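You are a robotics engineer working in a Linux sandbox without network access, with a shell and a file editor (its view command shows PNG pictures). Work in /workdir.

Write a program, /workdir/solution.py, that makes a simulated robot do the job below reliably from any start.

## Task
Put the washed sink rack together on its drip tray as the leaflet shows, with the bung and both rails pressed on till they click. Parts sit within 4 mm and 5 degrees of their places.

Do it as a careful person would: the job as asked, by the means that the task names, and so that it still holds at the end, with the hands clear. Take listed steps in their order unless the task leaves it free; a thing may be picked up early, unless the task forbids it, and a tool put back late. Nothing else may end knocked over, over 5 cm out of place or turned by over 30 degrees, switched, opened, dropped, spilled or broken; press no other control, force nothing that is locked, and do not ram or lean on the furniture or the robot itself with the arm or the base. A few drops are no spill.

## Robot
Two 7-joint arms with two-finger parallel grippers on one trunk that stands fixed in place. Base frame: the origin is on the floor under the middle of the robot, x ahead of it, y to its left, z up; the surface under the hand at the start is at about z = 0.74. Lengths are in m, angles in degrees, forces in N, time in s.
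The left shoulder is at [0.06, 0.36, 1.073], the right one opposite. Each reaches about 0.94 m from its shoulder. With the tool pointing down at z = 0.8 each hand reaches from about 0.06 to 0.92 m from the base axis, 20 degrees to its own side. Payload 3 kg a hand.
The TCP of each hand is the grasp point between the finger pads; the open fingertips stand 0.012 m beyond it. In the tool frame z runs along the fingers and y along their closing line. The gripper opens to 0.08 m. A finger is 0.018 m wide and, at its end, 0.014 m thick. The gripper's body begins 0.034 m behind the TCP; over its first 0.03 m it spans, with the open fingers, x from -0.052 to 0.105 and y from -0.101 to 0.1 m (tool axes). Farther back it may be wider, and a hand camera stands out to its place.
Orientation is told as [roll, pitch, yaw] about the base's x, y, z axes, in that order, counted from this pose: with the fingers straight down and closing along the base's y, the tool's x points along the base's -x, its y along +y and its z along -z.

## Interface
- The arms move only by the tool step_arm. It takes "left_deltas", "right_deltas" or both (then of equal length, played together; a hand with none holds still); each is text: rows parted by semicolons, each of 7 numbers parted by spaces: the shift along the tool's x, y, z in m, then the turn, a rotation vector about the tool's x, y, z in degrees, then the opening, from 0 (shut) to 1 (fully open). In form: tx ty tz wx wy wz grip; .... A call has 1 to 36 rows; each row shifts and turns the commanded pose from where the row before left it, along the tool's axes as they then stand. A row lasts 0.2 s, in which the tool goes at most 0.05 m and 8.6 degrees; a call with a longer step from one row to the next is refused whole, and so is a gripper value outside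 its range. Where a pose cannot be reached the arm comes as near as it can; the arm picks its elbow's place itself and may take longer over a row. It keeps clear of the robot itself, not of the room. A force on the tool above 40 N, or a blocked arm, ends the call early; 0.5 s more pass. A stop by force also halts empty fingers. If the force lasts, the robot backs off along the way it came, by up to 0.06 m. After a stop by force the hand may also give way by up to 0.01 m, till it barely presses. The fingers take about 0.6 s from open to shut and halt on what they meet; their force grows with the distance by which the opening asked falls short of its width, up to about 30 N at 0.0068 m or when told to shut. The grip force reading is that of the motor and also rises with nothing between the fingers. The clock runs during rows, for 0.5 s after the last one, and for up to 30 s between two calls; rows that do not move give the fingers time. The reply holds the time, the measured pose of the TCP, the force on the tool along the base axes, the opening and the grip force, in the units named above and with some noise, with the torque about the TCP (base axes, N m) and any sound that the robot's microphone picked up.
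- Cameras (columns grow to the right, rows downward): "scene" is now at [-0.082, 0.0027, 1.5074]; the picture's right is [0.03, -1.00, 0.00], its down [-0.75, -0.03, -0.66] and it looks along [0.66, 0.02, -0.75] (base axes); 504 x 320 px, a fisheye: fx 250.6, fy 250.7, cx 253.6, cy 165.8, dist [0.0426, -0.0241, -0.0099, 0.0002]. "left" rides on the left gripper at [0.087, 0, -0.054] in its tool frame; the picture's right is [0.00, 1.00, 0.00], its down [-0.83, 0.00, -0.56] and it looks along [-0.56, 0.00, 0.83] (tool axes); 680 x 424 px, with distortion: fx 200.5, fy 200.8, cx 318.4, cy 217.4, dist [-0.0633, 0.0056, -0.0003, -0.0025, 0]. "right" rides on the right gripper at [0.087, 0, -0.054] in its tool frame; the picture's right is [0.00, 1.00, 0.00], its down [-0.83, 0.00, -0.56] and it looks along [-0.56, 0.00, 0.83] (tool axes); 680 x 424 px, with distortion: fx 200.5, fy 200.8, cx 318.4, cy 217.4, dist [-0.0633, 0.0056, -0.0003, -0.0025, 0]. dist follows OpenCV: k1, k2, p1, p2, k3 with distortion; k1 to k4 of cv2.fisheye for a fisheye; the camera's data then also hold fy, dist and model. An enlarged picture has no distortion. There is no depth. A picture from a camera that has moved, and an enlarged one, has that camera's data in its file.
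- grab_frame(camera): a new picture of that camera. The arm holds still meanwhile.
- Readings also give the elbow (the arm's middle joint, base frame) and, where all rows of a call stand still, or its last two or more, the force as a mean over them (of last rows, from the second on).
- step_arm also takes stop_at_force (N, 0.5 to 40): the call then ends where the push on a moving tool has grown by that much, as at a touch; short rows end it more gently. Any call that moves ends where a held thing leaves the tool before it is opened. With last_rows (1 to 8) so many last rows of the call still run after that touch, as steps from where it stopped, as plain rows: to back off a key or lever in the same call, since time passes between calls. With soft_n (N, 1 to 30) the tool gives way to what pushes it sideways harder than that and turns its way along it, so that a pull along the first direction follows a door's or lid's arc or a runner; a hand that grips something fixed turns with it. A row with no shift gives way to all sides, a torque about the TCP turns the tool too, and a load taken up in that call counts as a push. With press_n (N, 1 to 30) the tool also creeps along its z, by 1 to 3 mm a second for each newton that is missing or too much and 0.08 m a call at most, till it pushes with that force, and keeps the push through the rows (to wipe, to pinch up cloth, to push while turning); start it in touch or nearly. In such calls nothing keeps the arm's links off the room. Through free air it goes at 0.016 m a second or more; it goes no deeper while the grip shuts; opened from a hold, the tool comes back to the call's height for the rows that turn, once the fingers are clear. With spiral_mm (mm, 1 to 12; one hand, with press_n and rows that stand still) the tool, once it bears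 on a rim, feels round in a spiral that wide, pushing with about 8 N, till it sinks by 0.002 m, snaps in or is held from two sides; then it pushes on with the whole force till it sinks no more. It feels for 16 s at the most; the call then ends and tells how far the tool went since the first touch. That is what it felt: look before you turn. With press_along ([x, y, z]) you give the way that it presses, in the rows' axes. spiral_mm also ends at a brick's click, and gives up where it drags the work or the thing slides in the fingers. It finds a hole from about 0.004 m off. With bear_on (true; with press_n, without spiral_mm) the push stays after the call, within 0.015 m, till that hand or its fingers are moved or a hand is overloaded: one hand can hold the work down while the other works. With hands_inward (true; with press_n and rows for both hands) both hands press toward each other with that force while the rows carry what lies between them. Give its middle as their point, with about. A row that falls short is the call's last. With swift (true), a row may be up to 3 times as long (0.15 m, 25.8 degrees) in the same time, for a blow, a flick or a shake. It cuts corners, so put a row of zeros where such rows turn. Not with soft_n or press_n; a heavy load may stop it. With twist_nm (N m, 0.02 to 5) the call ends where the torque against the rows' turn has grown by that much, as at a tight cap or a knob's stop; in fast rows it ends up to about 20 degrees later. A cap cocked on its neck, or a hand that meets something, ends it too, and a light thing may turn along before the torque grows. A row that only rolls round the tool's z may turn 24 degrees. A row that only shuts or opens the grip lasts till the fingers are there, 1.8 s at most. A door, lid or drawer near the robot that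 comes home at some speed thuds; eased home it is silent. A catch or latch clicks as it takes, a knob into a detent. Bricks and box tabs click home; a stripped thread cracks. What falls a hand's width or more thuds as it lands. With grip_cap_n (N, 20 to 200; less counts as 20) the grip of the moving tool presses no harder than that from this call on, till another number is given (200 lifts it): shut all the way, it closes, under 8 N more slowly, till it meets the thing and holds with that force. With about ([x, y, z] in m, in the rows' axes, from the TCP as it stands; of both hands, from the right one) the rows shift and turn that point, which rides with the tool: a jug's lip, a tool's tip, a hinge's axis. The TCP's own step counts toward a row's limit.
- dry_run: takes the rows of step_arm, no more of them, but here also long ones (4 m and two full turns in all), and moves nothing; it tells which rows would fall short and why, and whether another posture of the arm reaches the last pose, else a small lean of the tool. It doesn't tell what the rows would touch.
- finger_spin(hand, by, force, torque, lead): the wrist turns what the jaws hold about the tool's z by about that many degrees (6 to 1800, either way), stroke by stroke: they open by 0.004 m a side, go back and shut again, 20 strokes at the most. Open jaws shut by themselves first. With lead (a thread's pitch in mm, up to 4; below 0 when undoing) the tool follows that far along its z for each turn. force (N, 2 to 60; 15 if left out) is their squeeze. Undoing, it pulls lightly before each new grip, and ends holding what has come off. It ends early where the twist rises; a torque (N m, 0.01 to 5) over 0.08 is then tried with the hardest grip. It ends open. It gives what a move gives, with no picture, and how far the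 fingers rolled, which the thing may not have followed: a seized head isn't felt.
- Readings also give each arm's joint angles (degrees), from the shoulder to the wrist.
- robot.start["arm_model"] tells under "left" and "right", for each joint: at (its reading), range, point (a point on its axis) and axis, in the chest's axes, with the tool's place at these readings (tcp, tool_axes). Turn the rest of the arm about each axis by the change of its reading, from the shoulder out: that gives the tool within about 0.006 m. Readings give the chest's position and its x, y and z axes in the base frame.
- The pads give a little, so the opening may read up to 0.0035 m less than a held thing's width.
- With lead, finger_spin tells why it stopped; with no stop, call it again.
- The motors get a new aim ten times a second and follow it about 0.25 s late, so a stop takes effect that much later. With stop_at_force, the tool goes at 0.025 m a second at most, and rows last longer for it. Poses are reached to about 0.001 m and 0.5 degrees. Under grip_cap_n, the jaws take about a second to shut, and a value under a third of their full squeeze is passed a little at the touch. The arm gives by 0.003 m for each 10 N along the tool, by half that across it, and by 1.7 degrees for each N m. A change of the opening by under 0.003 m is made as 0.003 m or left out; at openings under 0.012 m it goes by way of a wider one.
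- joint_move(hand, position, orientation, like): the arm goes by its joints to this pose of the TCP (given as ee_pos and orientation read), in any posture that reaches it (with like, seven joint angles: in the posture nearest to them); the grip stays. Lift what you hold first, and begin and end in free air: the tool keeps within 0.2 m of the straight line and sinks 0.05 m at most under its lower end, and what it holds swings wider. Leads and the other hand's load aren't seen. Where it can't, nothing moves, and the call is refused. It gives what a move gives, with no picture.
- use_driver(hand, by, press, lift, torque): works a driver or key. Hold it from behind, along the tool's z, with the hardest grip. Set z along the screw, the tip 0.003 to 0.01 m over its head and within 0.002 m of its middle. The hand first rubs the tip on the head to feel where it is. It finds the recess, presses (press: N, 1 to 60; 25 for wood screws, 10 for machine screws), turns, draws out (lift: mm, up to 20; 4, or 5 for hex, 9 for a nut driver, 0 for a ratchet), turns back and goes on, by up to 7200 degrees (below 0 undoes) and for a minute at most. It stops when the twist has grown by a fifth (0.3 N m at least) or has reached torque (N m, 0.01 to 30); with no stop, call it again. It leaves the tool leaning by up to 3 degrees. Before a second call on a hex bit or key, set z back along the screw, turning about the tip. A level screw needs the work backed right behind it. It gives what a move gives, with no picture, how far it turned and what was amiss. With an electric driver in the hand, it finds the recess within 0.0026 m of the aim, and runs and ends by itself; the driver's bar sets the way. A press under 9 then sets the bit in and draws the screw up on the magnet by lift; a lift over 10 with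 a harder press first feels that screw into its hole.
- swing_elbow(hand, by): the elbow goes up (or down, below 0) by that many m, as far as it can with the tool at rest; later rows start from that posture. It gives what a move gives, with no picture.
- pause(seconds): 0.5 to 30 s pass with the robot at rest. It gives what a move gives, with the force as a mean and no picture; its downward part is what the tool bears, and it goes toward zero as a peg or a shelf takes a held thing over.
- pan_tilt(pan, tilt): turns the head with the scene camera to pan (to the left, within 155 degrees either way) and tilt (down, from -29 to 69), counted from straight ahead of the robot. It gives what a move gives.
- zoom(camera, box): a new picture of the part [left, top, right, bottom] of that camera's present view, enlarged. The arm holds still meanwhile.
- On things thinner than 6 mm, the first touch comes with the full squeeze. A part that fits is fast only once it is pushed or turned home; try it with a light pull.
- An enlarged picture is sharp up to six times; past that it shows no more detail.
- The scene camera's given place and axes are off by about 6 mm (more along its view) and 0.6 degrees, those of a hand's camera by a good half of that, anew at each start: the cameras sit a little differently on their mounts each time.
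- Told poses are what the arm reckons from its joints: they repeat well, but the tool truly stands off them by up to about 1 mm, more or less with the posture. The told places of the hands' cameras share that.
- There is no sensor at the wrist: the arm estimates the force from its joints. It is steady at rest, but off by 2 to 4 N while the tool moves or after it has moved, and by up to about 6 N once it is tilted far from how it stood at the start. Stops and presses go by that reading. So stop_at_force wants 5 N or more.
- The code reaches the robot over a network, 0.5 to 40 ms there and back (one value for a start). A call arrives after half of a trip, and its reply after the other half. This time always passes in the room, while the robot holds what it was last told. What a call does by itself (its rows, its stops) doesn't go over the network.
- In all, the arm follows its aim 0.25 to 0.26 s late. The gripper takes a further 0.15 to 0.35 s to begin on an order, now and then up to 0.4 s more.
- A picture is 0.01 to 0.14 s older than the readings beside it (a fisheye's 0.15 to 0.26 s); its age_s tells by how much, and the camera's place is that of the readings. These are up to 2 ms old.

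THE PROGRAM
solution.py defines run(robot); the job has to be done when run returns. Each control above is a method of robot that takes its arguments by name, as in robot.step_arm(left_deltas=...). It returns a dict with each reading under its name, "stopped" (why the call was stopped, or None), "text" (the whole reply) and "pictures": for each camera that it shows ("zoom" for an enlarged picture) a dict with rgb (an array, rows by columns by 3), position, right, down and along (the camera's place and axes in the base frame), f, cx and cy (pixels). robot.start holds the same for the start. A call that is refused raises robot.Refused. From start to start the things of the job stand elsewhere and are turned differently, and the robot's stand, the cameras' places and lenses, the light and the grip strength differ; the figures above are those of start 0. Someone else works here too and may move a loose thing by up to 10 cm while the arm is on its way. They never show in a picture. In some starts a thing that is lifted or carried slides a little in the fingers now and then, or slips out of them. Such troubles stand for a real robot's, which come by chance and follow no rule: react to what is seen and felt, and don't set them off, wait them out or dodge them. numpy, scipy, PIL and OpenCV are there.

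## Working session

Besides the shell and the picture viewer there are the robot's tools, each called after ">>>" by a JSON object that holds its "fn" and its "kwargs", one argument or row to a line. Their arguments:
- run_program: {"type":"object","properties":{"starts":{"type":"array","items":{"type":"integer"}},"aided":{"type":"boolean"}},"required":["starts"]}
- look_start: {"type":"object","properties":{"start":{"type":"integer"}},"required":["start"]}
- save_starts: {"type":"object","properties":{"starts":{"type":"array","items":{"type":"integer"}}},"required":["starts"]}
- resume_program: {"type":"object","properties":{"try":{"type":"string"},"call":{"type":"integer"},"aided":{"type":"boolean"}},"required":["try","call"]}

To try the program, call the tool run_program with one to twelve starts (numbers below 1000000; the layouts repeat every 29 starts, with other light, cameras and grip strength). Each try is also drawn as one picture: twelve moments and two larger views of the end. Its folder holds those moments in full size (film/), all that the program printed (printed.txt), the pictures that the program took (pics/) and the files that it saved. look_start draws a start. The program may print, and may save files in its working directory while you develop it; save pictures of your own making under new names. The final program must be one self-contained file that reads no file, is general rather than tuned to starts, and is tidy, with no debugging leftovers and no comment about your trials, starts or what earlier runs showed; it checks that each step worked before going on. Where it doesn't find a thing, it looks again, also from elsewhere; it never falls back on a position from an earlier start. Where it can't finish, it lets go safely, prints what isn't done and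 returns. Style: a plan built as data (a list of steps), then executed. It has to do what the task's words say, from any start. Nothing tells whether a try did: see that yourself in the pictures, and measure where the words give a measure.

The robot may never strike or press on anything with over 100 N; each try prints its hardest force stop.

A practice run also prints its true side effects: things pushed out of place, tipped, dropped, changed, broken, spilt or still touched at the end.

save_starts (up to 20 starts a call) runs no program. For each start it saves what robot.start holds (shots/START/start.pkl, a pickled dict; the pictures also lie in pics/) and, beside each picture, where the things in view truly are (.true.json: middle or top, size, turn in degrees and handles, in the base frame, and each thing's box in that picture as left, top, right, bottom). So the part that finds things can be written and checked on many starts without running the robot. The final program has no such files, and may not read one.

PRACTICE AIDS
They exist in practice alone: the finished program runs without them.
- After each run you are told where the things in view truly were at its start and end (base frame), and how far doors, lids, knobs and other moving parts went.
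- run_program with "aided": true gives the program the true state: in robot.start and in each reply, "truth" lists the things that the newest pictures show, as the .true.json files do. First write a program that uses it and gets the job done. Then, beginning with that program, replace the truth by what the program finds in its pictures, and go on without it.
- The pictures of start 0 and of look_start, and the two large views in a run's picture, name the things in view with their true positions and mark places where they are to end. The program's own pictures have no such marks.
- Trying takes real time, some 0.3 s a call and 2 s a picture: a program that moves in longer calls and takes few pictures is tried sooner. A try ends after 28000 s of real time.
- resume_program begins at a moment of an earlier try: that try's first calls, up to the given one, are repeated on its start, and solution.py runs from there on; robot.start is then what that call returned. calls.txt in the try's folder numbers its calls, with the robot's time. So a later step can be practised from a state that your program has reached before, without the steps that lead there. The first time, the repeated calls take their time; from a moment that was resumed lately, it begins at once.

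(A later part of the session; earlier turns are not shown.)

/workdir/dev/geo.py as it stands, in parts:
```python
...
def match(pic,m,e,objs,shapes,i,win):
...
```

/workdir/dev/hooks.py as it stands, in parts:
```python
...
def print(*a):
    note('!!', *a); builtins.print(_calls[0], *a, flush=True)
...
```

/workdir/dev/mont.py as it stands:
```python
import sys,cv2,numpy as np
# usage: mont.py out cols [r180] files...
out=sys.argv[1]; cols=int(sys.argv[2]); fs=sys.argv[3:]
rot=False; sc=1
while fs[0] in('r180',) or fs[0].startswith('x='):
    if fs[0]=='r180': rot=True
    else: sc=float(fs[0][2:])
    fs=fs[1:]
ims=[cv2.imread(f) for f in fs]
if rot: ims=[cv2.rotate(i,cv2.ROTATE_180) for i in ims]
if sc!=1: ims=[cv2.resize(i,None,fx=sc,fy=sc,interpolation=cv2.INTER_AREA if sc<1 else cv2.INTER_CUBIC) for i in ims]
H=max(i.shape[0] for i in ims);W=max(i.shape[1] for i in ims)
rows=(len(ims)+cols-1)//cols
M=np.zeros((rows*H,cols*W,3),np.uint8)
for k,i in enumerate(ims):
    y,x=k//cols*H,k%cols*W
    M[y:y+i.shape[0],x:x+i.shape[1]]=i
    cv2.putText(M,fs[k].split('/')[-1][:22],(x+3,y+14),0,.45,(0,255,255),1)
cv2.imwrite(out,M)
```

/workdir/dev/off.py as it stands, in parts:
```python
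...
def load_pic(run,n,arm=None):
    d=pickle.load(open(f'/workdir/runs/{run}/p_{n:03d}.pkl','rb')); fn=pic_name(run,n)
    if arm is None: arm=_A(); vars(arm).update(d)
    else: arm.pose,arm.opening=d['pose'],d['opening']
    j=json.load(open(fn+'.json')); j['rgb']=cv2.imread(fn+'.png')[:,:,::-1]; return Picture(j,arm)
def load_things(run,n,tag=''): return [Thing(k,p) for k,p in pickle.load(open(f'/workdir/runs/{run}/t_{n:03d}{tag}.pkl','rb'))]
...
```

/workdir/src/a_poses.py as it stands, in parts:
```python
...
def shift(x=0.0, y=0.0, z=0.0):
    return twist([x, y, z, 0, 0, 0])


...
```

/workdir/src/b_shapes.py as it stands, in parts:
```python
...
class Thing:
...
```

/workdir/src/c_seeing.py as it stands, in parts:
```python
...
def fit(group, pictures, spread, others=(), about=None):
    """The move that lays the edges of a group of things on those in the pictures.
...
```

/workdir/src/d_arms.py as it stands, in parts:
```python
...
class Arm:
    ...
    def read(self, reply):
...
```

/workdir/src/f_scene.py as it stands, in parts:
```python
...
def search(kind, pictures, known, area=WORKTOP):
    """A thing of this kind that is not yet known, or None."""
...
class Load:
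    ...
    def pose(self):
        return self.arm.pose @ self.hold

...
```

```bash
cd /workdir; python3 dev/mont.py /tmp/m.png 2 runs/044_start7/o_219.jpg runs/044_start7/o_245.jpg runs/044_start7/o_248.jpg runs/044_start7/o_264.jpg; grep -n "def rod_slide" -A48 src/c_seeing.py; grep -n "def locate" -A22 src/c_seeing.py
```

```text
255:def rod_slide(rod, picture):
256-    """The move along its axis that lays the rod's nearer end on the first edge across it, or None."""
257-    eye = moved(inv(rod.pose), picture.camera[:3, 3])
258-    way, ticks = np.sign(eye[0]), np.arange(-25, 25, 0.2)
259-    angles = np.arctan2(eye[2], eye[1]) + np.radians(np.linspace(-45, 45, 9))
260-    arc = np.c_[np.full(9, way * (ROD_HALF - ROD_CHAMFER)), ROD_RADIUS * np.cos(angles), ROD_RADIUS * np.sin(angles)]
261-    colours = picture.sample(picture.pixels(moved(rod.pose, arc + way * ticks[:, None, None] * X)))
262-    slope = np.median(norm(colours[4:] - colours[:-4], axis=2), axis=1)
263-    peaks = np.flatnonzero((slope[:-1] > 11) & (slope[:-1] >= slope[1:]))
264-    places, strong = ticks[peaks + 2], slope[peaks] > slope.max() / 4
265-    if not strong.any():
266-        return None
267-    # Faint edges are reflections, unless they lie just before a strong one.
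268-    return shift(*way * places[places > places[strong][0] - 3.1][0] * rod.pose[:3, 0])
269-
270-
271-def locate(part, picture, tries, others, about=None, margin=0.04):
272-    """Fits one part in a close picture."""
273-    found = best_fit([part], [picture], tries, others, about, margin)
274-    if part.kind != "rod":
275-        return found
276-    slide = rod_slide(Thing("rod", found.move @ part.pose), picture)
277-    note("  slide", None if slide is None else slide[:3, 3])  #dev
278-    return Fit(found.move) if slide is None else Fit(slide @ found.move, found.support, found.count)
279-
280-
281-def colour_share(thing, pictures, others=()):
282-    """How much of the thing's place shows its colour, where nothing else is in the way."""
283-    shares = []
284-    for picture in pictures:
285-        points = moved(thing.pose, thing.shape.probes)
286-        seen = picture.inside(picture.pixels(points)) & ~picture.behind_hand(points)
287-        for other in others:
288-            if other is not thing:
289-                seen &= ~behind_boxes(points, picture.camera[:3, 3], other.shape.boxes, other.pose, 0)
290-        shares.extend(picture.lookup(picture.tint(thing.shape.colour), picture.pixels(points[seen]), 0))
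291-    return np.mean(shares) if len(shares) else 0.0
292-
293-
294-def poses_by_colour(shape, pictures, area, stance, turns, known):
295-    """The poses in `area` (x range, y range) where the pictures show the shape's colour, with their scores."""
296-    size, (low, high) = 2 * shape.radius, np.transpose(area)
297-    corner, cells = low - size, tuple(int(count) for count in (high - low + 2 * size) / CELL + 2)
298-    axes = [np.arange(*limits, 4.0 if size < 400 else 6.0) for limits in area]
299-    places = np.stack(np.meshgrid(*axes, [0.0]), -1).reshape(-1, 3)
300-    core = moved(stance, shape.probes[norm(shape.probes - np.mean(shape.probes, 0), axis=1).argmin()])
301-    views = [(picture, picture.unexplained(shape.colour, known)) for picture in pictures]
302-    hits = np.array([picture.lookup(cv2.dilate(tint, np.ones((5, 5))), picture.pixels(places + core[2] * Z), 0.45)
303-                     for picture, tint in views])
271:def locate(part, picture, tries, others, about=None, margin=0.04):
272-    """Fits one part in a close picture."""
273-    found = best_fit([part], [picture], tries, others, about, margin)
274-    if part.kind != "rod":
275-        return found
276-    slide = rod_slide(Thing("rod", found.move @ part.pose), picture)
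277-    note("  slide", None if slide is None else slide[:3, 3])  #dev
278-    return Fit(found.move) if slide is None else Fit(slide @ found.move, found.support, found.count)
279-
280-
281-def colour_share(thing, pictures, others=()):
282-    """How much of the thing's place shows its colour, where nothing else is in the way."""
283-    shares = []
284-    for picture in pictures:
285-        points = moved(thing.pose, thing.shape.probes)
286-        seen = picture.inside(picture.pixels(points)) & ~picture.behind_hand(points)
287-        for other in others:
288-            if other is not thing:
289-                seen &= ~behind_boxes(points, picture.camera[:3, 3], other.shape.boxes, other.pose, 0)
290-        shares.extend(picture.lookup(picture.tint(thing.shape.colour), picture.pixels(points[seen]), 0))
291-    return np.mean(shares) if len(shares) else 0.0
292-
293-
```

View /tmp/m.png

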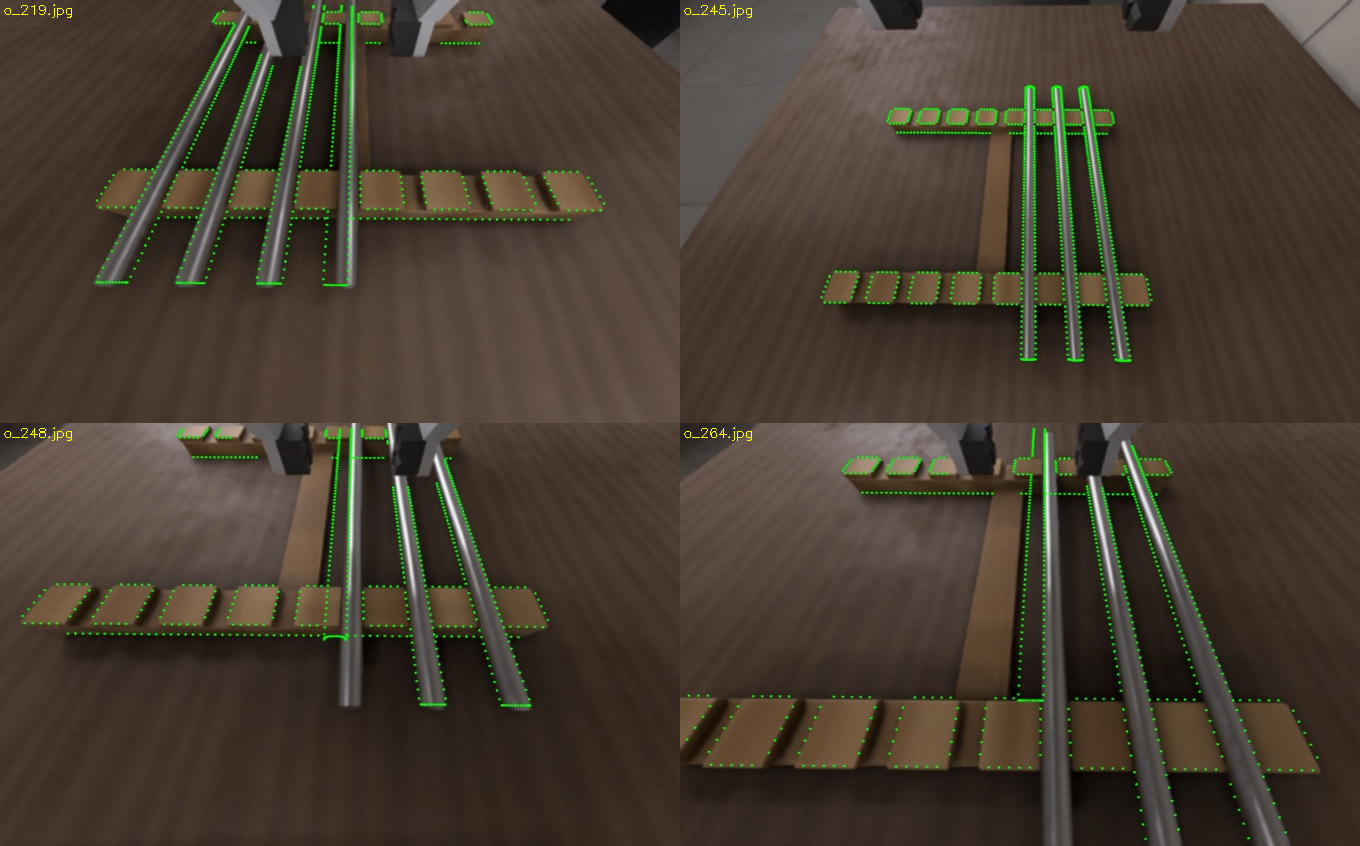

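```bash
cd /workdir; sed -n 1,254p src/c_seeing.py
```

```text
# --------------------------------------------------------------------------- seeing

CELL = 2.0

# The nearness to an edge that speaks neither for a pose nor against it.
UNDECIDED = 0.3


class Picture:
    """An undistorted picture of a hand's camera."""

    def __init__(self, shot, arm):
        self.rgb = cv2.GaussianBlur(shot["rgb"].astype(np.float32), (0, 0), 0.9)
        self.told_focus, self.centre = shot["f"], np.array([shot["cx"], shot["cy"]])
        self.size = np.array(self.rgb.shape[1::-1])
        self.arm, self.hand = arm, np.r_[HAND_BODY[:1], finger_boxes(arm.opening)]
        self.tool = camera_pose(shot) @ inv(arm.told_mount)
        self.tool[:3, 3] = arm.pose[:3, 3]
        self.maps, self.known_edges = {}, None

    @property
    def camera(self):
        return self.tool @ self.arm.mount

    @property
    def focus(self):
        return self.told_focus * self.arm.zoom

    def pixels(self, points):
        local = moved(inv(self.camera), points)
        scale = self.focus / np.maximum(local[..., 2], 1.0)
        return np.stack([self.centre[i] + local[..., i] * scale for i in (0, 1)], -1)

    def inside(self, pixels, margin=0):
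        x, y = pixels[..., 0], pixels[..., 1]
        return (x >= margin) & (y >= margin) & (x <= self.size[0] - 1 - margin) & (y <= self.size[1] - 1 - margin)

    def lookup(self, image, pixels, outside, *channel):
        column, row = (np.clip(pixels[..., i] + 0.5, 0, self.size[i] - 1).astype(int) for i in (0, 1))
        return np.where(self.inside(pixels), image[(row, column, *channel)], outside)

    def plan(self, image, corner, cells, outside):
        """The image as it lies on a level grid of CELL-sized cells that begins at `corner`."""
        grid = np.c_[CELL * X, CELL * Y, corner - self.camera[:3, 3]]
        lens = np.array([[self.focus, 0, self.centre[0]], [0, self.focus, self.centre[1]], [0, 0, 1]])
        return cv2.warpPerspective(image, lens @ self.camera[:3, :3].T @ grid, cells,
                                   flags=cv2.INTER_NEAREST | cv2.WARP_INVERSE_MAP, borderValue=outside)

    def sample(self, pixels):
        return cv2.remap(self.rgb, pixels.astype(np.float32), None, cv2.INTER_CUBIC, borderMode=cv2.BORDER_REPLICATE)

    def behind_hand(self, points):
        return behind_boxes(points, self.camera[:3, 3], self.hand, self.tool, 2.5)

    def mask(self, boxes, pose):
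        """The pixels that these boxes cover."""
        mask = np.zeros(self.rgb.shape[:2], np.uint8)
        for box in boxes:
            outline = np.clip(self.pixels(moved(pose, box_corners(box, 2))), -3e4, 3e4).astype(np.int32)
            cv2.fillConvexPoly(mask, cv2.convexHull(outline), 1)
        return mask > 0

    def tint(self, colour):
        """How well each pixel fits a colour, judged against the table's; undecided on the hand."""
        if colour not in self.maps:
            logs = np.log((self.rgb + 6) / (self.arm.table_colour + 6))
            red, blue, light = logs[..., 0] - logs[..., 1], logs[..., 2] - logs[..., 1], logs[..., 1]
            cold = blue - red
            margins = {"blue": [(cold - 0.5) / 0.06],
                       "red": [(red - 0.35) / 0.06],
                       "wood": [(-cold - 0.1) / 0.04, (0.3 - red) / 0.05, (light + 0.1) / 0.1],
                       "white": [(cold - 0.15) / 0.04, (0.55 - cold) / 0.05, (light - 0.15) / 0.1],
                       "steel": [(cold - 0.15) / 0.05, (0.55 - cold) / 0.05]}[colour]
            fits = 0.5 + 0.5 * np.tanh(np.min(margins, axis=0))
            self.maps[colour] = np.where(self.mask(self.hand, self.tool), 0.45, fits).astype(np.float32)
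        return self.maps[colour]

    def unexplained(self, colour, known):
        """The tint, undecided where a known thing accounts for it or may hide it."""
        tint = self.tint(colour).copy()
        for thing in known:
            covered = self.mask(thing.shape.boxes, thing.pose)
            tint[covered] = 0.45 if thing.shape.colour == colour else np.maximum(tint[covered], 0.45)
        return tint

    def edge_map(self, blur):
        """Nearness to an edge, for eight directions of it."""
        if blur not in self.maps:
            slope_x, slope_y = (cv2.Sobel(self.rgb, -1, *order) / 8 for order in ((1, 0), (0, 1)))
            whole, layers = np.sqrt((slope_x ** 2 + slope_y ** 2).sum(2)), []
            disc = cv2.getStructuringElement(cv2.MORPH_ELLIPSE, (2 * blur - 1,) * 2)
            for angle in np.arange(8) * np.pi / 8:
                slope = norm(slope_y * np.cos(angle) - slope_x * np.sin(angle), axis=2)
                strength = (slope / (whole + 1e-3)) ** 6 * slope ** 2 / (slope ** 2 + (4 * np.median(whole)) ** 2)
                layers.append(cv2.GaussianBlur(cv2.dilate(strength, disc), (0, 0), blur / 2))
            self.maps[blur] = np.dstack(layers).astype(np.float16)
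        return self.maps[blur]

    def account_for(self, things):
        """Notes for each pixel the directions of these things' edges there; the leaflet's print runs every way."""
        self.known_edges = np.zeros((*self.rgb.shape[:2], 2), np.float32)
        width = int(7 * self.focus / (self.camera[2, 3] - TABLE)) + 3
        lines = np.concatenate([self.pixels(moved(thing.pose, thing.shape.box_edges)) for thing in things])
        for start, end in sorted(np.clip(lines, -3e4, 3e4), key=lambda line: norm(line[1] - line[0])):
            cv2.line(self.known_edges, start.astype(int), end.astype(int), unit(end - start).tolist(), width)
        for thing in things:
            if thing.kind == "leaflet":
                self.known_edges[self.mask(thing.shape.boxes, thing.pose)] = 1e3

    def nearness(self, pixels, ways, blur, skew):
        """How near the pixels are to an edge that runs their way, unless a known thing has one there within `skew`."""
        direction = np.round(np.arctan2(ways[..., 1], ways[..., 0]) * 8 / np.pi).astype(int) % 8
        nearness = self.lookup(self.edge_map(blur), pixels, UNDECIDED, direction)
        if self.known_edges is not None:
            known = np.stack([self.lookup(self.known_edges, pixels, 0, i) for i in (0, 1)], -1)
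            nearness[(np.abs(dot(known, unit(ways))) > np.cos(np.radians(skew))) & (nearness > UNDECIDED)] = UNDECIDED
        return nearness


def model_edges(thing, picture, others):
    """The thing's edge points that the picture should show, and the ways along and across each."""
    shape, eye, turn = thing.shape, picture.camera[:3, 3], thing.pose[:3, :3]
    points, along = moved(thing.pose, shape.points), shape.tangents @ turn.T
    across = np.cross(along, points - eye)
    apart = np.maximum(norm(across, axis=1), 2 * np.abs(shape.radii) + 1e-6)
    across = unit(across)
    points = points + across * (shape.radii / np.sqrt(1 - (shape.radii / apart) ** 2))[:, None]
    if shape.bright_top:
        across *= -np.sign(dot(shape.faces[:, 1] @ turn.T, across))[:, None]
    sight = unit(eye - points)
    facing = dot(shape.faces @ turn.T, sight[:, None]).max(1) > 0.1
    seen = (facing | (shape.radii != 0)) & picture.inside(picture.pixels(points), 5)
    seen &= np.abs(dot(along, sight)) < 0.96
    seen[seen] = ~picture.behind_hand(points[seen])
    for other in [thing] + [other for other in others if other is not thing]:
        if seen.any():
            grow = -0.3 if other is thing else 0.7
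            bounds = np.r_[other.shape.low, other.shape.high][None]
            near = seen.copy()
            near[seen] = behind_boxes(points[seen], eye, bounds, other.pose, 1)
            seen[near] = ~behind_boxes(points[near], eye, other.shape.boxes, other.pose, grow)
    return points[seen], along[seen], across[seen]


def edge_offers(picture, points, along, across, reach, rising):
    """For each point the strongest edges within `reach` across it: offsets, weights, mm per pixel.

    With `rising`, only edges count at which the picture gets brighter along `across`.
    """
    pixels = picture.pixels(points)
    tangent = unit(picture.pixels(points + 0.1 * along) - pixels)
    normal = tangent[:, ::-1] * (1, -1)
    scale = dot(picture.pixels(points + 0.1 * across) - pixels, normal) / 0.1
    normal, scale = normal * np.sign(scale)[:, None], np.abs(scale)
    span = np.minimum(reach * scale + 2, 90)
    steps = int(np.clip(2 * span.max(), 8, 70))
    ticks = np.arange(-steps, steps + 1) * (span / steps)[:, None]
    lines = pixels[:, None] + ticks[..., None] * normal[:, None]
    profile = np.mean([picture.sample(lines + aside * tangent[:, None]) for aside in range(-2, 3)], axis=0)
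    tick = (span / steps)[:, None]
    change = profile[:, 2:] - profile[:, :-2]
    slope = np.sqrt(dot(change, change)) / (2 * tick)
    before, peak, after = slope[:, :-2], slope[:, 1:-1], slope[:, 2:]
    where = ticks[:, 2:-2] + tick * (before - after) / (2 * np.minimum(before - 2 * peak + after, -1e-6))
    floor = np.clip(3 * np.quantile(slope, 0.25), 1.2, 3.0)
    weight = np.where((peak > before) & (peak >= after), peak ** 2 / (peak ** 2 + (1.3 * floor) ** 2), 0)
    weight *= (peak > floor) * (0.7 + 0.3 * peak / peak.max(1, keepdims=True).clip(1e-6))
    if rising:
        weight *= dot(change[:, 1:-1], np.ones(3)) > 0
    best = np.argsort(-weight, axis=1)[:, :8]
    return np.take_along_axis(where, best, 1) / scale[:, None], np.take_along_axis(weight, best, 1), 1 / scale


@dataclass
class Fit:
    """A move, and the share and the number of the model's edge points that the pictures bear out."""
    move: np.ndarray
    support: float = 0.0
    count: int = 0


def best_shift(slopes, offsets, weights, spread, reach):
    """Searches all over `spread` for the move that puts the most points on edges."""
    random = np.random.default_rng(0)
    some = random.permutation(len(slopes))[:400]
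    slopes, offsets, weights = (values[some].astype(np.float32) for values in (slopes, offsets, weights))
    misses = -0.5 * (np.linspace(-reach, reach, 121, dtype=np.float32) - offsets[..., None]) ** 2
    rows, to_cells = 121 * np.arange(len(some), dtype=np.int32), slopes.T.copy() * np.float32(60 / reach)
    travel = np.sqrt((slopes ** 2).mean(0)) + 1e-9
    moves = random.uniform(-2.2, 2.2, (4000, 6)) * spread
    moves[0] = 0
    for blur in np.geomspace(max(reach / 7, 0.5), 0.3, 5):
        table = (weights[..., None] * np.exp(misses / np.float32(blur ** 2))).max(1)
        table[:, [0, -1]] = 0
        cells = np.clip(np.einsum("ij,jk->ik", moves.astype(np.float32), to_cells) + 60.5, 0, 120).astype(np.int32)
        scores = table.take(cells + rows).mean(1) - 0.004 * ((moves / spread) ** 2).sum(1)
        best = moves[np.argsort(-scores)[:60]]
        noise = random.normal(size=(1440, 6)) * np.minimum(0.5 * blur / travel, 0.5 * spread)
        moves = np.r_[best, np.repeat(best, 24, axis=0) + noise]
    return best[0]


def fit(group, pictures, spread, others=(), about=None):
    """The move that lays the edges of a group of things on those in the pictures.

    `spread` tells how far off the group may be: three shifts and three turns in the frame `about`.
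    """
    about = upright_at(group[0].pose) if about is None else about
    spread = np.maximum(spread, 1e-3)
    radius = max(norm(thing.corners - about[:3, 3], axis=1).max() for thing in group)
    wide = np.clip(2.5 * np.hypot(spread[:3].max(), np.radians(spread[3:].max()) * radius), 2, 16)
    move, rest = np.zeros(6), [other for other in others if other not in group]
    for stage, reach in enumerate((wide, 2.0, 1.2)):
        trial = [Thing(thing.kind, about @ twist(move) @ inv(about) @ thing.pose) for thing in group]
        parts = []
        for picture, thing in itertools.product(pictures, trial):
            points, along, across = model_edges(thing, picture, trial + rest)
            if len(points):
                way = across @ about[:3, :3]
                slopes = np.c_[way, np.radians(np.cross(moved(inv(about), points) - move[:3], way))]
                parts.append((slopes, *edge_offers(picture, points, along, across, reach, thing.shape.bright_top)))
        if sum(len(part[0]) for part in parts) < 12:
            return Fit(np.eye(4))
        slopes, offsets, weights, pixel = map(np.concatenate, zip(*parts))
        if stage == 0:
            move = best_shift(slopes, offsets, weights, spread, reach)
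            continue
        step = np.zeros(6)
        for blur in (0.6, 0.5, 0.4, 0.3) if stage == 1 else (0.35, 0.3, 0.25, 0.25):
            blur = np.hypot(blur, 0.45 * pixel)
            near = weights * np.exp(-0.5 * ((offsets - (slopes @ step)[:, None]) / blur[:, None]) ** 2)
            total = near.sum(1) + 1e-9
            trusted = slopes.T * total / (total + 0.25) / (1.0 + (2 * pixel) ** 2)
            pull = trusted @ ((near * offsets).sum(1) / total)
            step = np.linalg.solve(trusted @ slopes + np.diag(spread ** -2.0), pull - move / spread ** 2)
        move = move + step
    return Fit(about @ twist(move) @ inv(about), np.minimum(total, 1).mean(), len(total))


def best_fit(group, pictures, tries, others, about=None, margin=0.04):
    """Fits from several starts, each a move and a spread; a later one has to be better by `margin`."""
    best, rest = None, [other for other in others if other not in group]
    for lead, spread in tries:
        found = fit([Thing(thing.kind, lead @ thing.pose) for thing in group], pictures, spread, rest, about)
        if not best or (found.support > best.support + margin and found.count > 0.7 * best.count):
            best = Fit(found.move @ lead, found.support, found.count)
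    return best


def near_and_far(*spread):
    return [(np.eye(4), times * np.array(spread)) for times in (1, 3)]
```

```bash
cd /workdir; python3 - <<'EOF'
import glob,re,numpy as np
np.set_printoptions(precision=2,suppress=True,linewidth=170)
D={}
for f in sorted(glob.glob('runs/04[0234]_*/notes.txt')+glob.glob('runs/027_*/notes.txt')):
    kind=None
    for l in open(f):
        m=re.match(r'\d+ take (\w+)',l)
        if m: kind=m[1]
        m=re.match(r'(\d+) before take \[(.*)\] ([\d.]+) (\d+)',l)
        if m: D.setdefault(kind,[]).append((f.split('/')[1],int(m[1]),np.array(m[2].split(),float),float(m[3]),int(m[4])))
for k,v in D.items():
    a=np.array([x[2] for x in v]); s=np.array([x[3] for x in v])
    print(k,len(v),'med',np.median(abs(a),0),'p90',np.quantile(abs(a),.9,0),'support min/p10',s.min(),np.quantile(s,.1).round(2))
    for x in v:
        if abs(x[2][1])>1.8 or abs(x[2][0])>2.5 or x[3]<0.5: print('    ',*x)
EOF
```

```text
bung 34 med [0.3  0.35 0.1  0.   0.   0.  ] p90 [0.77 0.6  0.8  0.   0.   0.  ] support min/p10 0.55 0.63
holder 44 med [0.1 0.1 0.3 0.  0.  0.1] p90 [0.3 0.2 0.4 0.  0.  0.2] support min/p10 0.59 0.62
end 85 med [0.3 0.1 0.4 0.  0.  0. ] p90 [0.66 0.4  0.6  0.   0.   0.1 ] support min/p10 0.8 0.84
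rod 217 med [1.  0.6 0.  0.  0.  0.2] p90 [1.9 1.1 0.1 0.  0.  0.3] support min/p10 0.0 0.58
     042_start58 229 [ 2.8  0.6  0.  -0.   0.   0.1] 0.7 142
     042_start64 191 [-2.6  0.   0.1  0.  -0.   0.3] 0.73 154
     044_start62 262 [ 1.6  3.6 -0.  -0.  -0.   0.1] 0.77 122
     044_start7 219 [ 0.3 -5.3  0.   0.   0.   0. ] 0.0 0
     044_start7 248 [23.9  8.7  0.1  0.   0.   0.6] 0.64 149
     044_start7 256 [24.4 -0.2  0.  -0.   0.  -0.9] 0.49 128
rail 58 med [0.4 0.1 0.4 0.  0.  0. ] p90 [0.96 0.4  1.2  0.   0.   0.  ] support min/p10 0.88 0.9
hoop 84 med [0.   0.1  0.   0.   0.   0.15] p90 [0.2  1.07 0.   0.   0.   0.4 ] support min/p10 0.24 0.65
     040_start58 471 [-1.3 -4.   0.5  0.  -0.  -3.7] 0.24 138
     042_start58 380 [ 0.1  2.7  0.  -0.   0.   0.2] 0.75 127
     042_start64 388 [-0.1  2.1 -0.  -0.  -0.   0.3] 0.65 126
     044_start7 523 [ 0.   1.9 -0.1 -0.   0.   0.7] 0.51 118
divider 31 med [0.4 0.1 0.1 0.  0.  0.4] p90 [0.5 0.2 0.2 0.  0.  0.7] support min/p10 0.66 0.67
```

```bash
cd /workdir; for s in 62 1 10; do echo "--- $s"; sed -n '/== left hoop/,/== right hoop/p' runs/044_start$s/notes.txt | grep -v "sees\| rack " | cut -c1-170 | head -22; done
```

```text
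--- 62
341 == left hoop
341 take hoop right 0.9 [ 0.6  0.  61. ] [-1.7 -0.2 -8.   0. ] [ 0.6  0.1 -8.   0. ]
349 before take [-0.2 -0.3 -0.  -0.  -0.  -0.5] 0.82 126
352 gripped 5.2 [-0.8  0.1  0.1  0.  -0.1  0. ] [0.5 1.  1.2]
354 block 0.9 0.97 0.97
357 !! left hoop: let fall on purpose
359 LOST hoop [ 832.  -336.2  744. ]
365   fallen hoop [ 832.5 -335.5  789. ] [0. 0. 1.] [23. 20. 20. 20. 19. 19.] 0.51
371   fallen hoop [ 832.4 -336.1  788.9] [-0.   0.1  1. ] [41. 40. 36. 36. 35. 34.] 0.55
383 search hoop [818.1 -31.1 743. ] 90 0.5 0.0 0
383 search hoop [823.1   2.3 743. ] 1 1.08 0.58 58
383 search hoop [702.8  -2.2 743. ] 4 0.97 0.48 29
383 search hoop [1033.2  -20.1  743. ] -97 1.01 0.52 218
383 drag hoop [971.1  -9.7 745.1] [-50.   0.   0.] inf right [ 0.  0. -0.  0.]
383 LOST hoop [1033.2  -20.1  743. ]
389   fallen hoop [819.3 -41.5 757.5] [ 0.1 -1.   0.1] [27. 25. 25. 24. 24. 24.] 0.36
395   fallen hoop [813.9 -40.5 760.1] [-0. -1.  0.] [33. 33. 33. 32. 32. 31.] 0.27
407 search hoop [730.6 -30.3 743. ] -84 0.71 0.21 17
407 search hoop [818.1 -31.1 743. ] 90 0.5 0.0 0
407 search hoop [822.9   2.3 743. ] 1 1.13 0.63 54
407 search hoop [734.5   1.1 743. ] 0 1.16 0.67 54
417 search hoop [1034.2   46.9  743. ] -98 0.95 0.57 232
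--- 1
328 == left hoop
328 take hoop right 0.9 [ 0.6  0.  61. ] [ 3.3  0.5 -8.   0. ] [-0.1 -0.  -8.   0. ]
332 UNWOUND left [-6.5, -15.9, -8.1, 143.9, -2.7, 52.0, -12.7] [ 0.5 -0.4  0.1 -0.1  0.   0. ]
337 before take [-0.1  0.5 -0.   0.  -0.   0.4] 0.7 136
340 gripped 5.4 [-0.7 -1.  -0.1 -0.1 -0.1  0.2] [ 0.2  0.5 -0.1]
342 block 0.88 0.96 0.95
344    heard: thud
345 !! left hoop: let fall on purpose
347 LOST hoop [ 813.1 -182.7  744. ]
354   fallen hoop [830.  -35.2 752.7] [-0.1 -1.  -0.1] [31. 31. 30. 30. 30. 30.] 0.26
360   fallen hoop [815.6 -40.9 760. ] [-0. -1.  0.] [37. 36. 36. 36. 36. 36.] 0.23
372 search hoop [729.  -30.6 743. ] -82 0.59 0.2 87
372 search hoop [802.1 -31.1 743. ] 90 0.5 0.0 0
372 search hoop [818.5   1.4 743. ] 0 1.07 0.57 63
372 drag hoop [820.7 -61.5 745.1] [-50.   0.   0.] inf right [ 0.  0. -0.  0.]
372 LOST hoop [818.5   1.4 743. ]
378   fallen hoop [820.7 -40.5 760. ] [-0. -1.  0.] [33. 30. 30. 29. 29. 29.] 0.28
384   fallen hoop [821.1 -33.4 760.4] [-0.1  1.   0.3] [38. 37. 37. 37. 36. 36.] 0.31
396 search hoop [730.1 -30.6 743. ] -84 0.78 0.29 82
396 search hoop [802.1 -31.1 743. ] 90 0.5 0.0 0
396 search hoop [819.2   1.4 743. ] 0 1.02 0.53 47
396 search hoop [734.6   1.2 743. ] -1 1.2 0.71 55
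--- 10
320 == left hoop
320 take hoop right 3.0 [-8.4  0.  61.3] [ 10.1   4.2 -23.6   0. ] [  0.1   0.1 -24.    0. ]
324 UNWOUND left [4.9, -16.7, -19.3, 143.9, -6.9, 52.1, -9.4] [-0.3  0.  -0.2  0.   0.   0. ]
330 before take [-0.  -0.  -0.  -0.   0.  -0.1] 0.79 128
333 gripped 5.5 [ 0.6 -0.6  0.2  0.1  0.1  0.4] [ 0.5 -1.6 -0.7]
335 block 0.94 0.98 0.75
338 !! left hoop: let fall on purpose
340 LOST hoop [ 826.7 -102.   744. ]
346   fallen hoop [822.4 -42.3 760.6] [-0.  -1.   0.1] [32. 31. 30. 30. 30. 30.] 0.25
352   fallen hoop [824.3 -38.8 761.7] [-0.  -1.   0.1] [35. 35. 34. 34. 34. 33.] 0.2
364 search hoop [832.5 -31.2 743. ] 91 1.12 0.71 27
364 search hoop [826.2   1.8 743. ] 0 1.05 0.56 56
364 search hoop [1034.  -125.7  743. ] -98 1.01 0.51 293
364 drag hoop [ 971.3 -119.8  745.1] [-50.   0.   0.] inf right [ 0.  0. -0.  0.]
364 LOST hoop [1034.  -125.7  743. ]
370   fallen hoop [826.5 -41.7 759.9] [ 0. -1.  0.] [27. 27. 25. 25. 25. 24.] 0.28
376   fallen hoop [824.2 -39.1 762. ] [-0.1 -1.   0.2] [35. 35. 35. 34. 34. 34.] 0.19
388 search hoop [1034.3 -126.2  743. ] -98 1.02 0.52 264
388 !! left hoop: no hand can get at the hoop
389 drag hoop [ 971.6 -119.7  745.1] [-50.   0.   0.] inf right [ 0.  0. -0.  0.]
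389 LOST hoop [1034.3 -126.2  743. ]
395   fallen hoop [825.7 -47.1 754. ] [ 0.1 -1.  -0. ] [33. 32. 32. 31. 31. 30.] 0.4
```

```bash
cd /workdir; python3 dev/mont.py /tmp/m.png 2 runs/044_start1/o_354.jpg runs/044_start1/o_360.jpg runs/044_start10/o_346.jpg runs/044_start10/o_352.jpg runs/044_start62/o_365.jpg runs/044_start62/o_371.jpg
```

```text
(no output)
```

View /tmp/m.png

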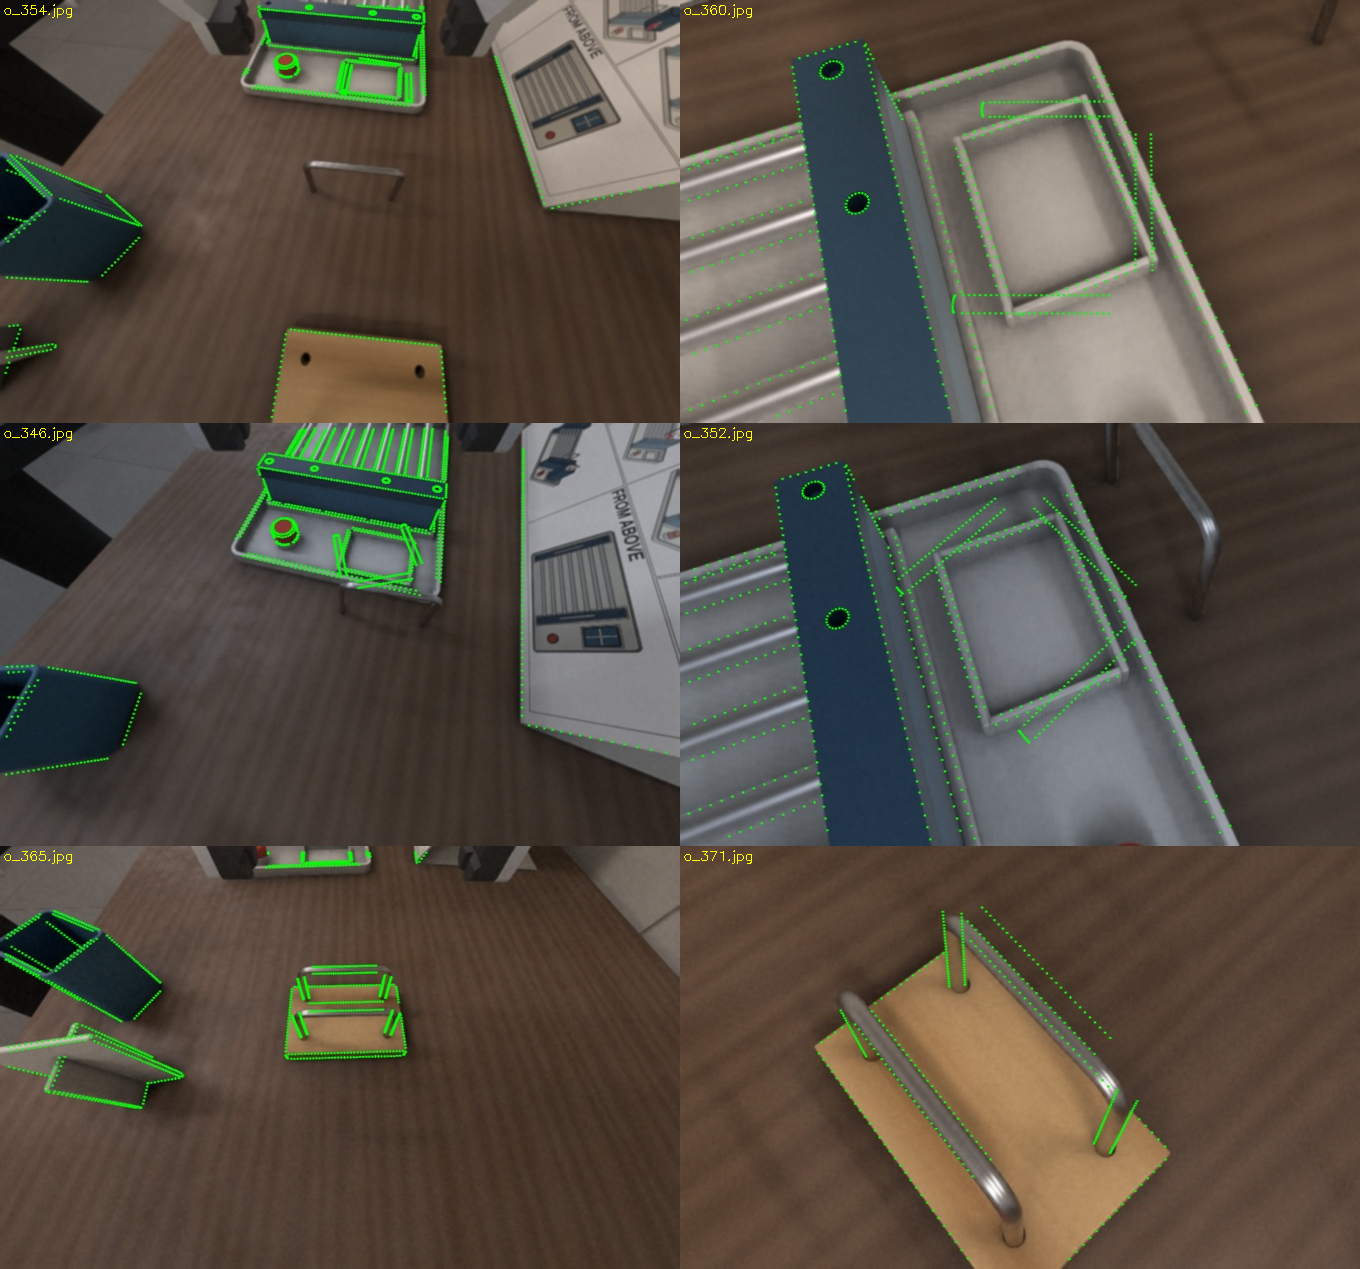

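```bash
cd /workdir; grep -H "LOST\|fallen\|let fall\|left the tool" runs/044_start{7,14,17}/notes.txt runs/044_start{62,1,10}/notes.txt | grep -v "rod" | awk '/let fall/{c=0} c++<4' | grep -v "let fall" | sed 's/runs.044_//; s/.notes.txt//' | cut -c1-130
```

```text
start7:37 LOST bung [698.8 -74.7 740. ]
start7:43   fallen bung [698.2 -93.3 751.9] [ 0. -0.  1.] [95. 88. 84. 83. 81. 76.] 0.54
start7:49   fallen bung [698.  -93.7 752.6] [ 0. -0.  1.] [ 99. 104.  86.  85.  91.  85.] 0.62
start7:428 LOST hoop [ 813.8 -164.   744. ]
start7:434   fallen hoop [ 822.8 -135.4  743.2] [-0.  1.  0.] [56. 54. 53. 51. 47. 46.] 0.38
start7:440   fallen hoop [ 823.  -136.   746.7] [-0.   1.   0.1] [64. 63. 62. 61. 60. 55.] 0.41
start7:506 LOST hoop [ 860.5 -297.1  744. ]
start7:512   fallen hoop [ 860.4 -297.3  777.6] [-0. -0.  1.] [28. 25. 20. 20. 20. 19.] 0.55
start7:518   fallen hoop [ 859.7 -298.3  789.1] [-0.   0.1  1. ] [51. 49. 44. 43. 43. 42.] 0.35
start7:555 LOST holder [ 660.1 -435.8  740. ]
start7:561   fallen holder [ 658.1 -433.9  784.9] [ 0. -0.  1.] [89. 89. 83. 81. 65. 79.] 0.56
start7:567   fallen holder [ 658.4 -434.   785.1] [ 0. -0.  1.] [94. 94. 90. 70. 85. 65.] 0.59
start7:601 LOST divider [ 690.6 -197.6  740. ]
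start7:607   fallen divider [ 680.8 -116.4  761.3] [ 0. -1. -0.] [118. 120. 109.  99.  94.  90.] 0.8
start7:613   fallen divider [ 681.1 -116.3  761.6] [ 0. -1. -0.] [126. 121. 125. 117. 102.  95.] 0.81
start14:37 LOST bung [715.4 -37.2 747. ]
start14:43   fallen bung [719.2 -35.  768.3] [ 0.1  0.3 -1. ] [81. 86. 76. 79. 77. 74.] 0.47
start14:49   fallen bung [716.6 -37.9 769. ] [ 0.2 -0.4  0.9] [92. 84. 84. 81. 83. 80.] 0.32
start14:356 LOST hoop [ 857.6 -202.9  744. ]
start14:362   fallen hoop [ 880.8 -178.8  743.5] [-0.  1.  0.] [56. 55. 53. 48. 45. 43.] 0.44
start14:368   fallen hoop [ 880.7 -179.5  745.4] [-0.   1.   0.1] [63. 62. 60. 61. 53. 51.] 0.42
start14:420 LOST hoop [ 931.5 -284.7  744. ]
start14:426   fallen hoop [ 930.5 -287.7  789. ] [-0.  -0.1  1. ] [30. 29. 29. 27. 25. 21.] 0.41
start14:432   fallen hoop [ 932.  -285.   789.6] [-0. -0.  1.] [50. 43. 42. 42. 38. 38.] 0.46
start14:468 LOST holder [ 696.9 -412.4  740. ]
start14:474   fallen holder [ 698.7 -408.2  784.1] [-0. -0.  1.] [89. 88. 84. 82. 85. 84.] 0.64
start14:480   fallen holder [ 698.9 -408.   784.3] [-0. -0.  1.] [101. 100.  92.  96.  73.  92.] 0.76
start14:515 LOST divider [799.3 -55.6 740. ]
start14:521   fallen divider [ 845.1 -123.4  760.8] [ 0.4 -0.9 -0.1] [64. 61. 62. 61. 62. 61.] 0.31
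start14:527   fallen divider [ 834.3 -131.9  771.3] [-1.  0. -0.] [118. 110.  92.  90.  85.  86.] 0.7
start17:45 LOST bung [627.7 -79.8 740. ]
start17:51   fallen bung [626.8 -78.7 752.7] [ 0.  -0.1  1. ] [101.  92.  95.  87.  80.  83.] 0.5
start17:57   fallen bung [628.2 -78.9 752.9] [0.1 0.1 1. ] [108. 104.  93.] 0.55
start17:362 LOST hoop [ 840.8 -171.3  744. ]
start17:368   fallen hoop [ 843.6 -138.6  744.8] [-0.   1.   0.1] [55. 51. 50. 49. 48. 48.] 0.51
start17:374   fallen hoop [ 844.2 -138.6  745.1] [-0.   1.   0.1] [57. 56. 54. 53. 51. 51.] 0.45
start17:426 LOST hoop [ 902.5 -322.3  744. ]
start17:432   fallen hoop [ 902.6 -322.3  777.6] [0. 0. 1.] [21. 17. 15. 14. 14. 13.] 0.6
start17:438   fallen hoop [ 902.6 -321.9  777.9] [0. 0. 1.] [42. 37. 34. 32. 28. 26.] 0.77
start17:476 LOST holder [ 642.6 -258.3  740. ]
start17:482   fallen holder [ 661.  -235.9  784.7] [-0. -0.  1.] [80. 80. 73. 74. 69. 68.] 0.63
start17:488   fallen holder [ 661.  -235.9  785. ] [-0. -0.  1.] [89. 89. 84. 83. 78. 76.] 0.62
start17:523 LOST divider [ 751.1 -230.1  740. ]
start17:529   fallen divider [ 706.  -151.8  758.8] [-0.5  0.8 -0. ] [123. 122. 109. 108. 110. 108.] 0.79
start17:535   fallen divider [ 706.  -151.7  759.4] [-0.5  0.8 -0. ] [120. 117.  96. 105.  94. 100.] 0.68
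start62:37 LOST bung [ 754.  -231.8  740. ]
start62:43   fallen bung [ 754.4 -231.   752.4] [-0.1 -0.1  1. ] [99. 91. 87. 92. 96.] 0.5
start62:49   fallen bung [ 754.4 -230.9  753. ] [-0.1 -0.1  1. ] [112. 101.  96.  96.  96.  73.] 0.57
start62:359 LOST hoop [ 832.  -336.2  744. ]
start62:365   fallen hoop [ 832.5 -335.5  789. ] [0. 0. 1.] [23. 20. 20. 20. 19. 19.] 0.51
start62:371   fallen hoop [ 832.4 -336.1  788.9] [-0.   0.1  1. ] [41. 40. 36. 36. 35. 34.] 0.55
start62:665 LOST holder [ 593.6 -268.5  740. ]
start62:671   fallen holder [ 595.8 -267.5  784.8] [-0. -0.  1.] [86. 86. 79. 79. 73. 62.] 0.65
start62:677   fallen holder [ 595.9 -267.2  785. ] [ 0. -0.  1.] [94. 93. 72. 87. 85. 67.] 0.64
start62:713 LOST divider [817.  -38.3 748.3]
start62:719   fallen divider [ 712.1 -220.9  758.7] [0.5 0.8 0. ] [75. 66. 68. 61. 62. 57.] 0.52
start62:725   fallen divider [ 711.7 -219.1  759.1] [-0.5  0.8 -0. ] [117. 115. 108. 108. 103.  99.] 0.68
start1:37 LOST bung [714.6 -65.7 740. ]
start1:43   fallen bung [733.5  17.9 761.7] [ 0.7  0.1 -0.7] [82. 86. 87. 79. 85. 79.] 0.52
start1:49   fallen bung [733.5  17.4 762.8] [-0.2  0.7 -0.7] [92. 87. 94. 84. 87. 82.] 0.47
start1:347 LOST hoop [ 813.1 -182.7  744. ]
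start1:354   fallen hoop [830.  -35.2 752.7] [-0.1 -1.  -0.1] [31. 31. 30. 30. 30. 30.] 0.26
start1:360   fallen hoop [815.6 -40.9 760. ] [-0. -1.  0.] [37. 36. 36. 36. 36. 36.] 0.23
start1:710 LOST holder [ 593.  -251.4  740. ]
start1:718   fallen holder [ 591.1 -234.6  784.5] [-0. -0.  1.] [88. 87. 81. 80. 77. 65.] 0.6
start1:724   fallen holder [ 591.3 -234.4  785.1] [-0. -0.  1.] [98. 97. 75. 94. 90. 80.] 0.66
start1:760 LOST divider [ 661.8 -256.5  740. ]
start1:766   fallen divider [ 693.4 -323.6  758.7] [ 0.6 -0.8  0. ] [111. 107. 102.  98.  98.  96.] 0.55
start1:772   fallen divider [ 693.6 -323.6  759.2] [-0.6  0.8 -0. ] [118. 116. 105. 106. 104. 100.] 0.6
start10:37 LOST bung [ 604.2 -152.5  740. ]
start10:44   fallen bung [ 608.3 -146.3  752.4] [-0.1  0.   1. ] [111.  99.  97. 100.  57.  70.] 0.58
start10:50   fallen bung [ 608.  -146.3  752.9] [-0.1 -0.   1. ] [119. 108. 103.] 0.61
start10:340 LOST hoop [ 826.7 -102.   744. ]
start10:346   fallen hoop [822.4 -42.3 760.6] [-0.  -1.   0.1] [32. 31. 30. 30. 30. 30.] 0.25
start10:352   fallen hoop [824.3 -38.8 761.7] [-0.  -1.   0.1] [35. 35. 34. 34. 34. 33.] 0.2
start10:607 LOST holder [ 705.7 -155.3  740. ]
start10:613   fallen holder [ 707.  -154.5  784.6] [0. 0. 1.] [83. 84. 77. 77. 74. 56.] 0.64
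start10:619   fallen holder [ 707.1 -154.3  784.9] [-0. -0.  1.] [90. 90. 82. 78. 82. 64.] 0.65
```

```bash
cd /workdir; export OMP_NUM_THREADS=1 OPENBLAS_NUM_THREADS=1; cat > dev/t_hoopfall.py <<'EOF'
import sys
ARGS=sys.argv[1:]
exec(open('/workdir/dev/off.py').read())
def pics_before(run,n,k=3):
    ns=sorted(int(f[-7:-4]) for f in glob.glob(f'/workdir/runs/{run}/p_*.pkl')); return [load_pic(run,m) for m in [m for m in ns if m<=n][-k:]]
CASES=[('044_start62',359,365,371),('044_start7',506,512,518),('044_start14',420,426,432),('044_start17',426,432,438),('044_start1',347,354,360),('044_start10',340,346,352),('044_start7',428,434,440),('044_start14',356,362,368),('044_start17',362,368,374)]
def case(run,c,a,b):
    T=load_things(run,a); known=T[:-1]
    xyz=[l for l in open(f'/workdir/runs/{run}/notes.txt') if l.startswith(f'{c} LOST')][0]; xyz=np.array(re.search(r'\[(.*)\]',xyz)[1].split(),float)
    ns=sorted(int(f[-7:-4]) for f in glob.glob(f'/workdir/runs/{run}/t_???.pkl')); n=[n for n in ns if n<c][-1]
    h=load_things(run,n)[-1]; lost=Thing('hoop',shift(*xyz-h.pose[:3,3])@h.pose)
    return lost,known,pics_before(run,a),pics_before(run,b)
if __name__=='__main__':
  for C in CASES[:4]:
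    lost,known,wide,near=case(*C)
    for dz in (0,5,11.5):
        t=Thing('hoop',shift(z=dz)@lost.pose)
        f=[fit([t],p,np.array([1,1,.5,.5,.5,1]),known,shift(*t.middle)) for p in (wide,near)]
        print(C[0],dz,[(round(x.support,2),x.count) for x in f])
EOF
python3 dev/t_hoopfall.py
```

```text
044_start62 0 [(np.float64(0.74), 359), (np.float64(0.85), 352)]
044_start62 5 [(np.float64(0.58), 379), (np.float64(0.58), 388)]
044_start62 11.5 [(np.float64(0.53), 408), (np.float64(0.47), 405)]
044_start7 0 [(np.float64(0.55), 387), (np.float64(0.67), 399)]
044_start7 5 [(np.float64(0.47), 417), (np.float64(0.52), 423)]
044_start7 11.5 [(np.float64(0.42), 457), (np.float64(0.47), 453)]
044_start14 0 [(np.float64(0.5), 425), (np.float64(0.65), 429)]
044_start14 5 [(np.float64(0.43), 449), (np.float64(0.53), 453)]
044_start14 11.5 [(np.float64(0.44), 485), (np.float64(0.49), 489)]
044_start17 0 [(np.float64(0.6), 427), (np.float64(0.77), 436)]
044_start17 5 [(np.float64(0.5), 452), (np.float64(0.59), 460)]
044_start17 11.5 [(np.float64(0.4), 489), (np.float64(0.51), 497)]
```

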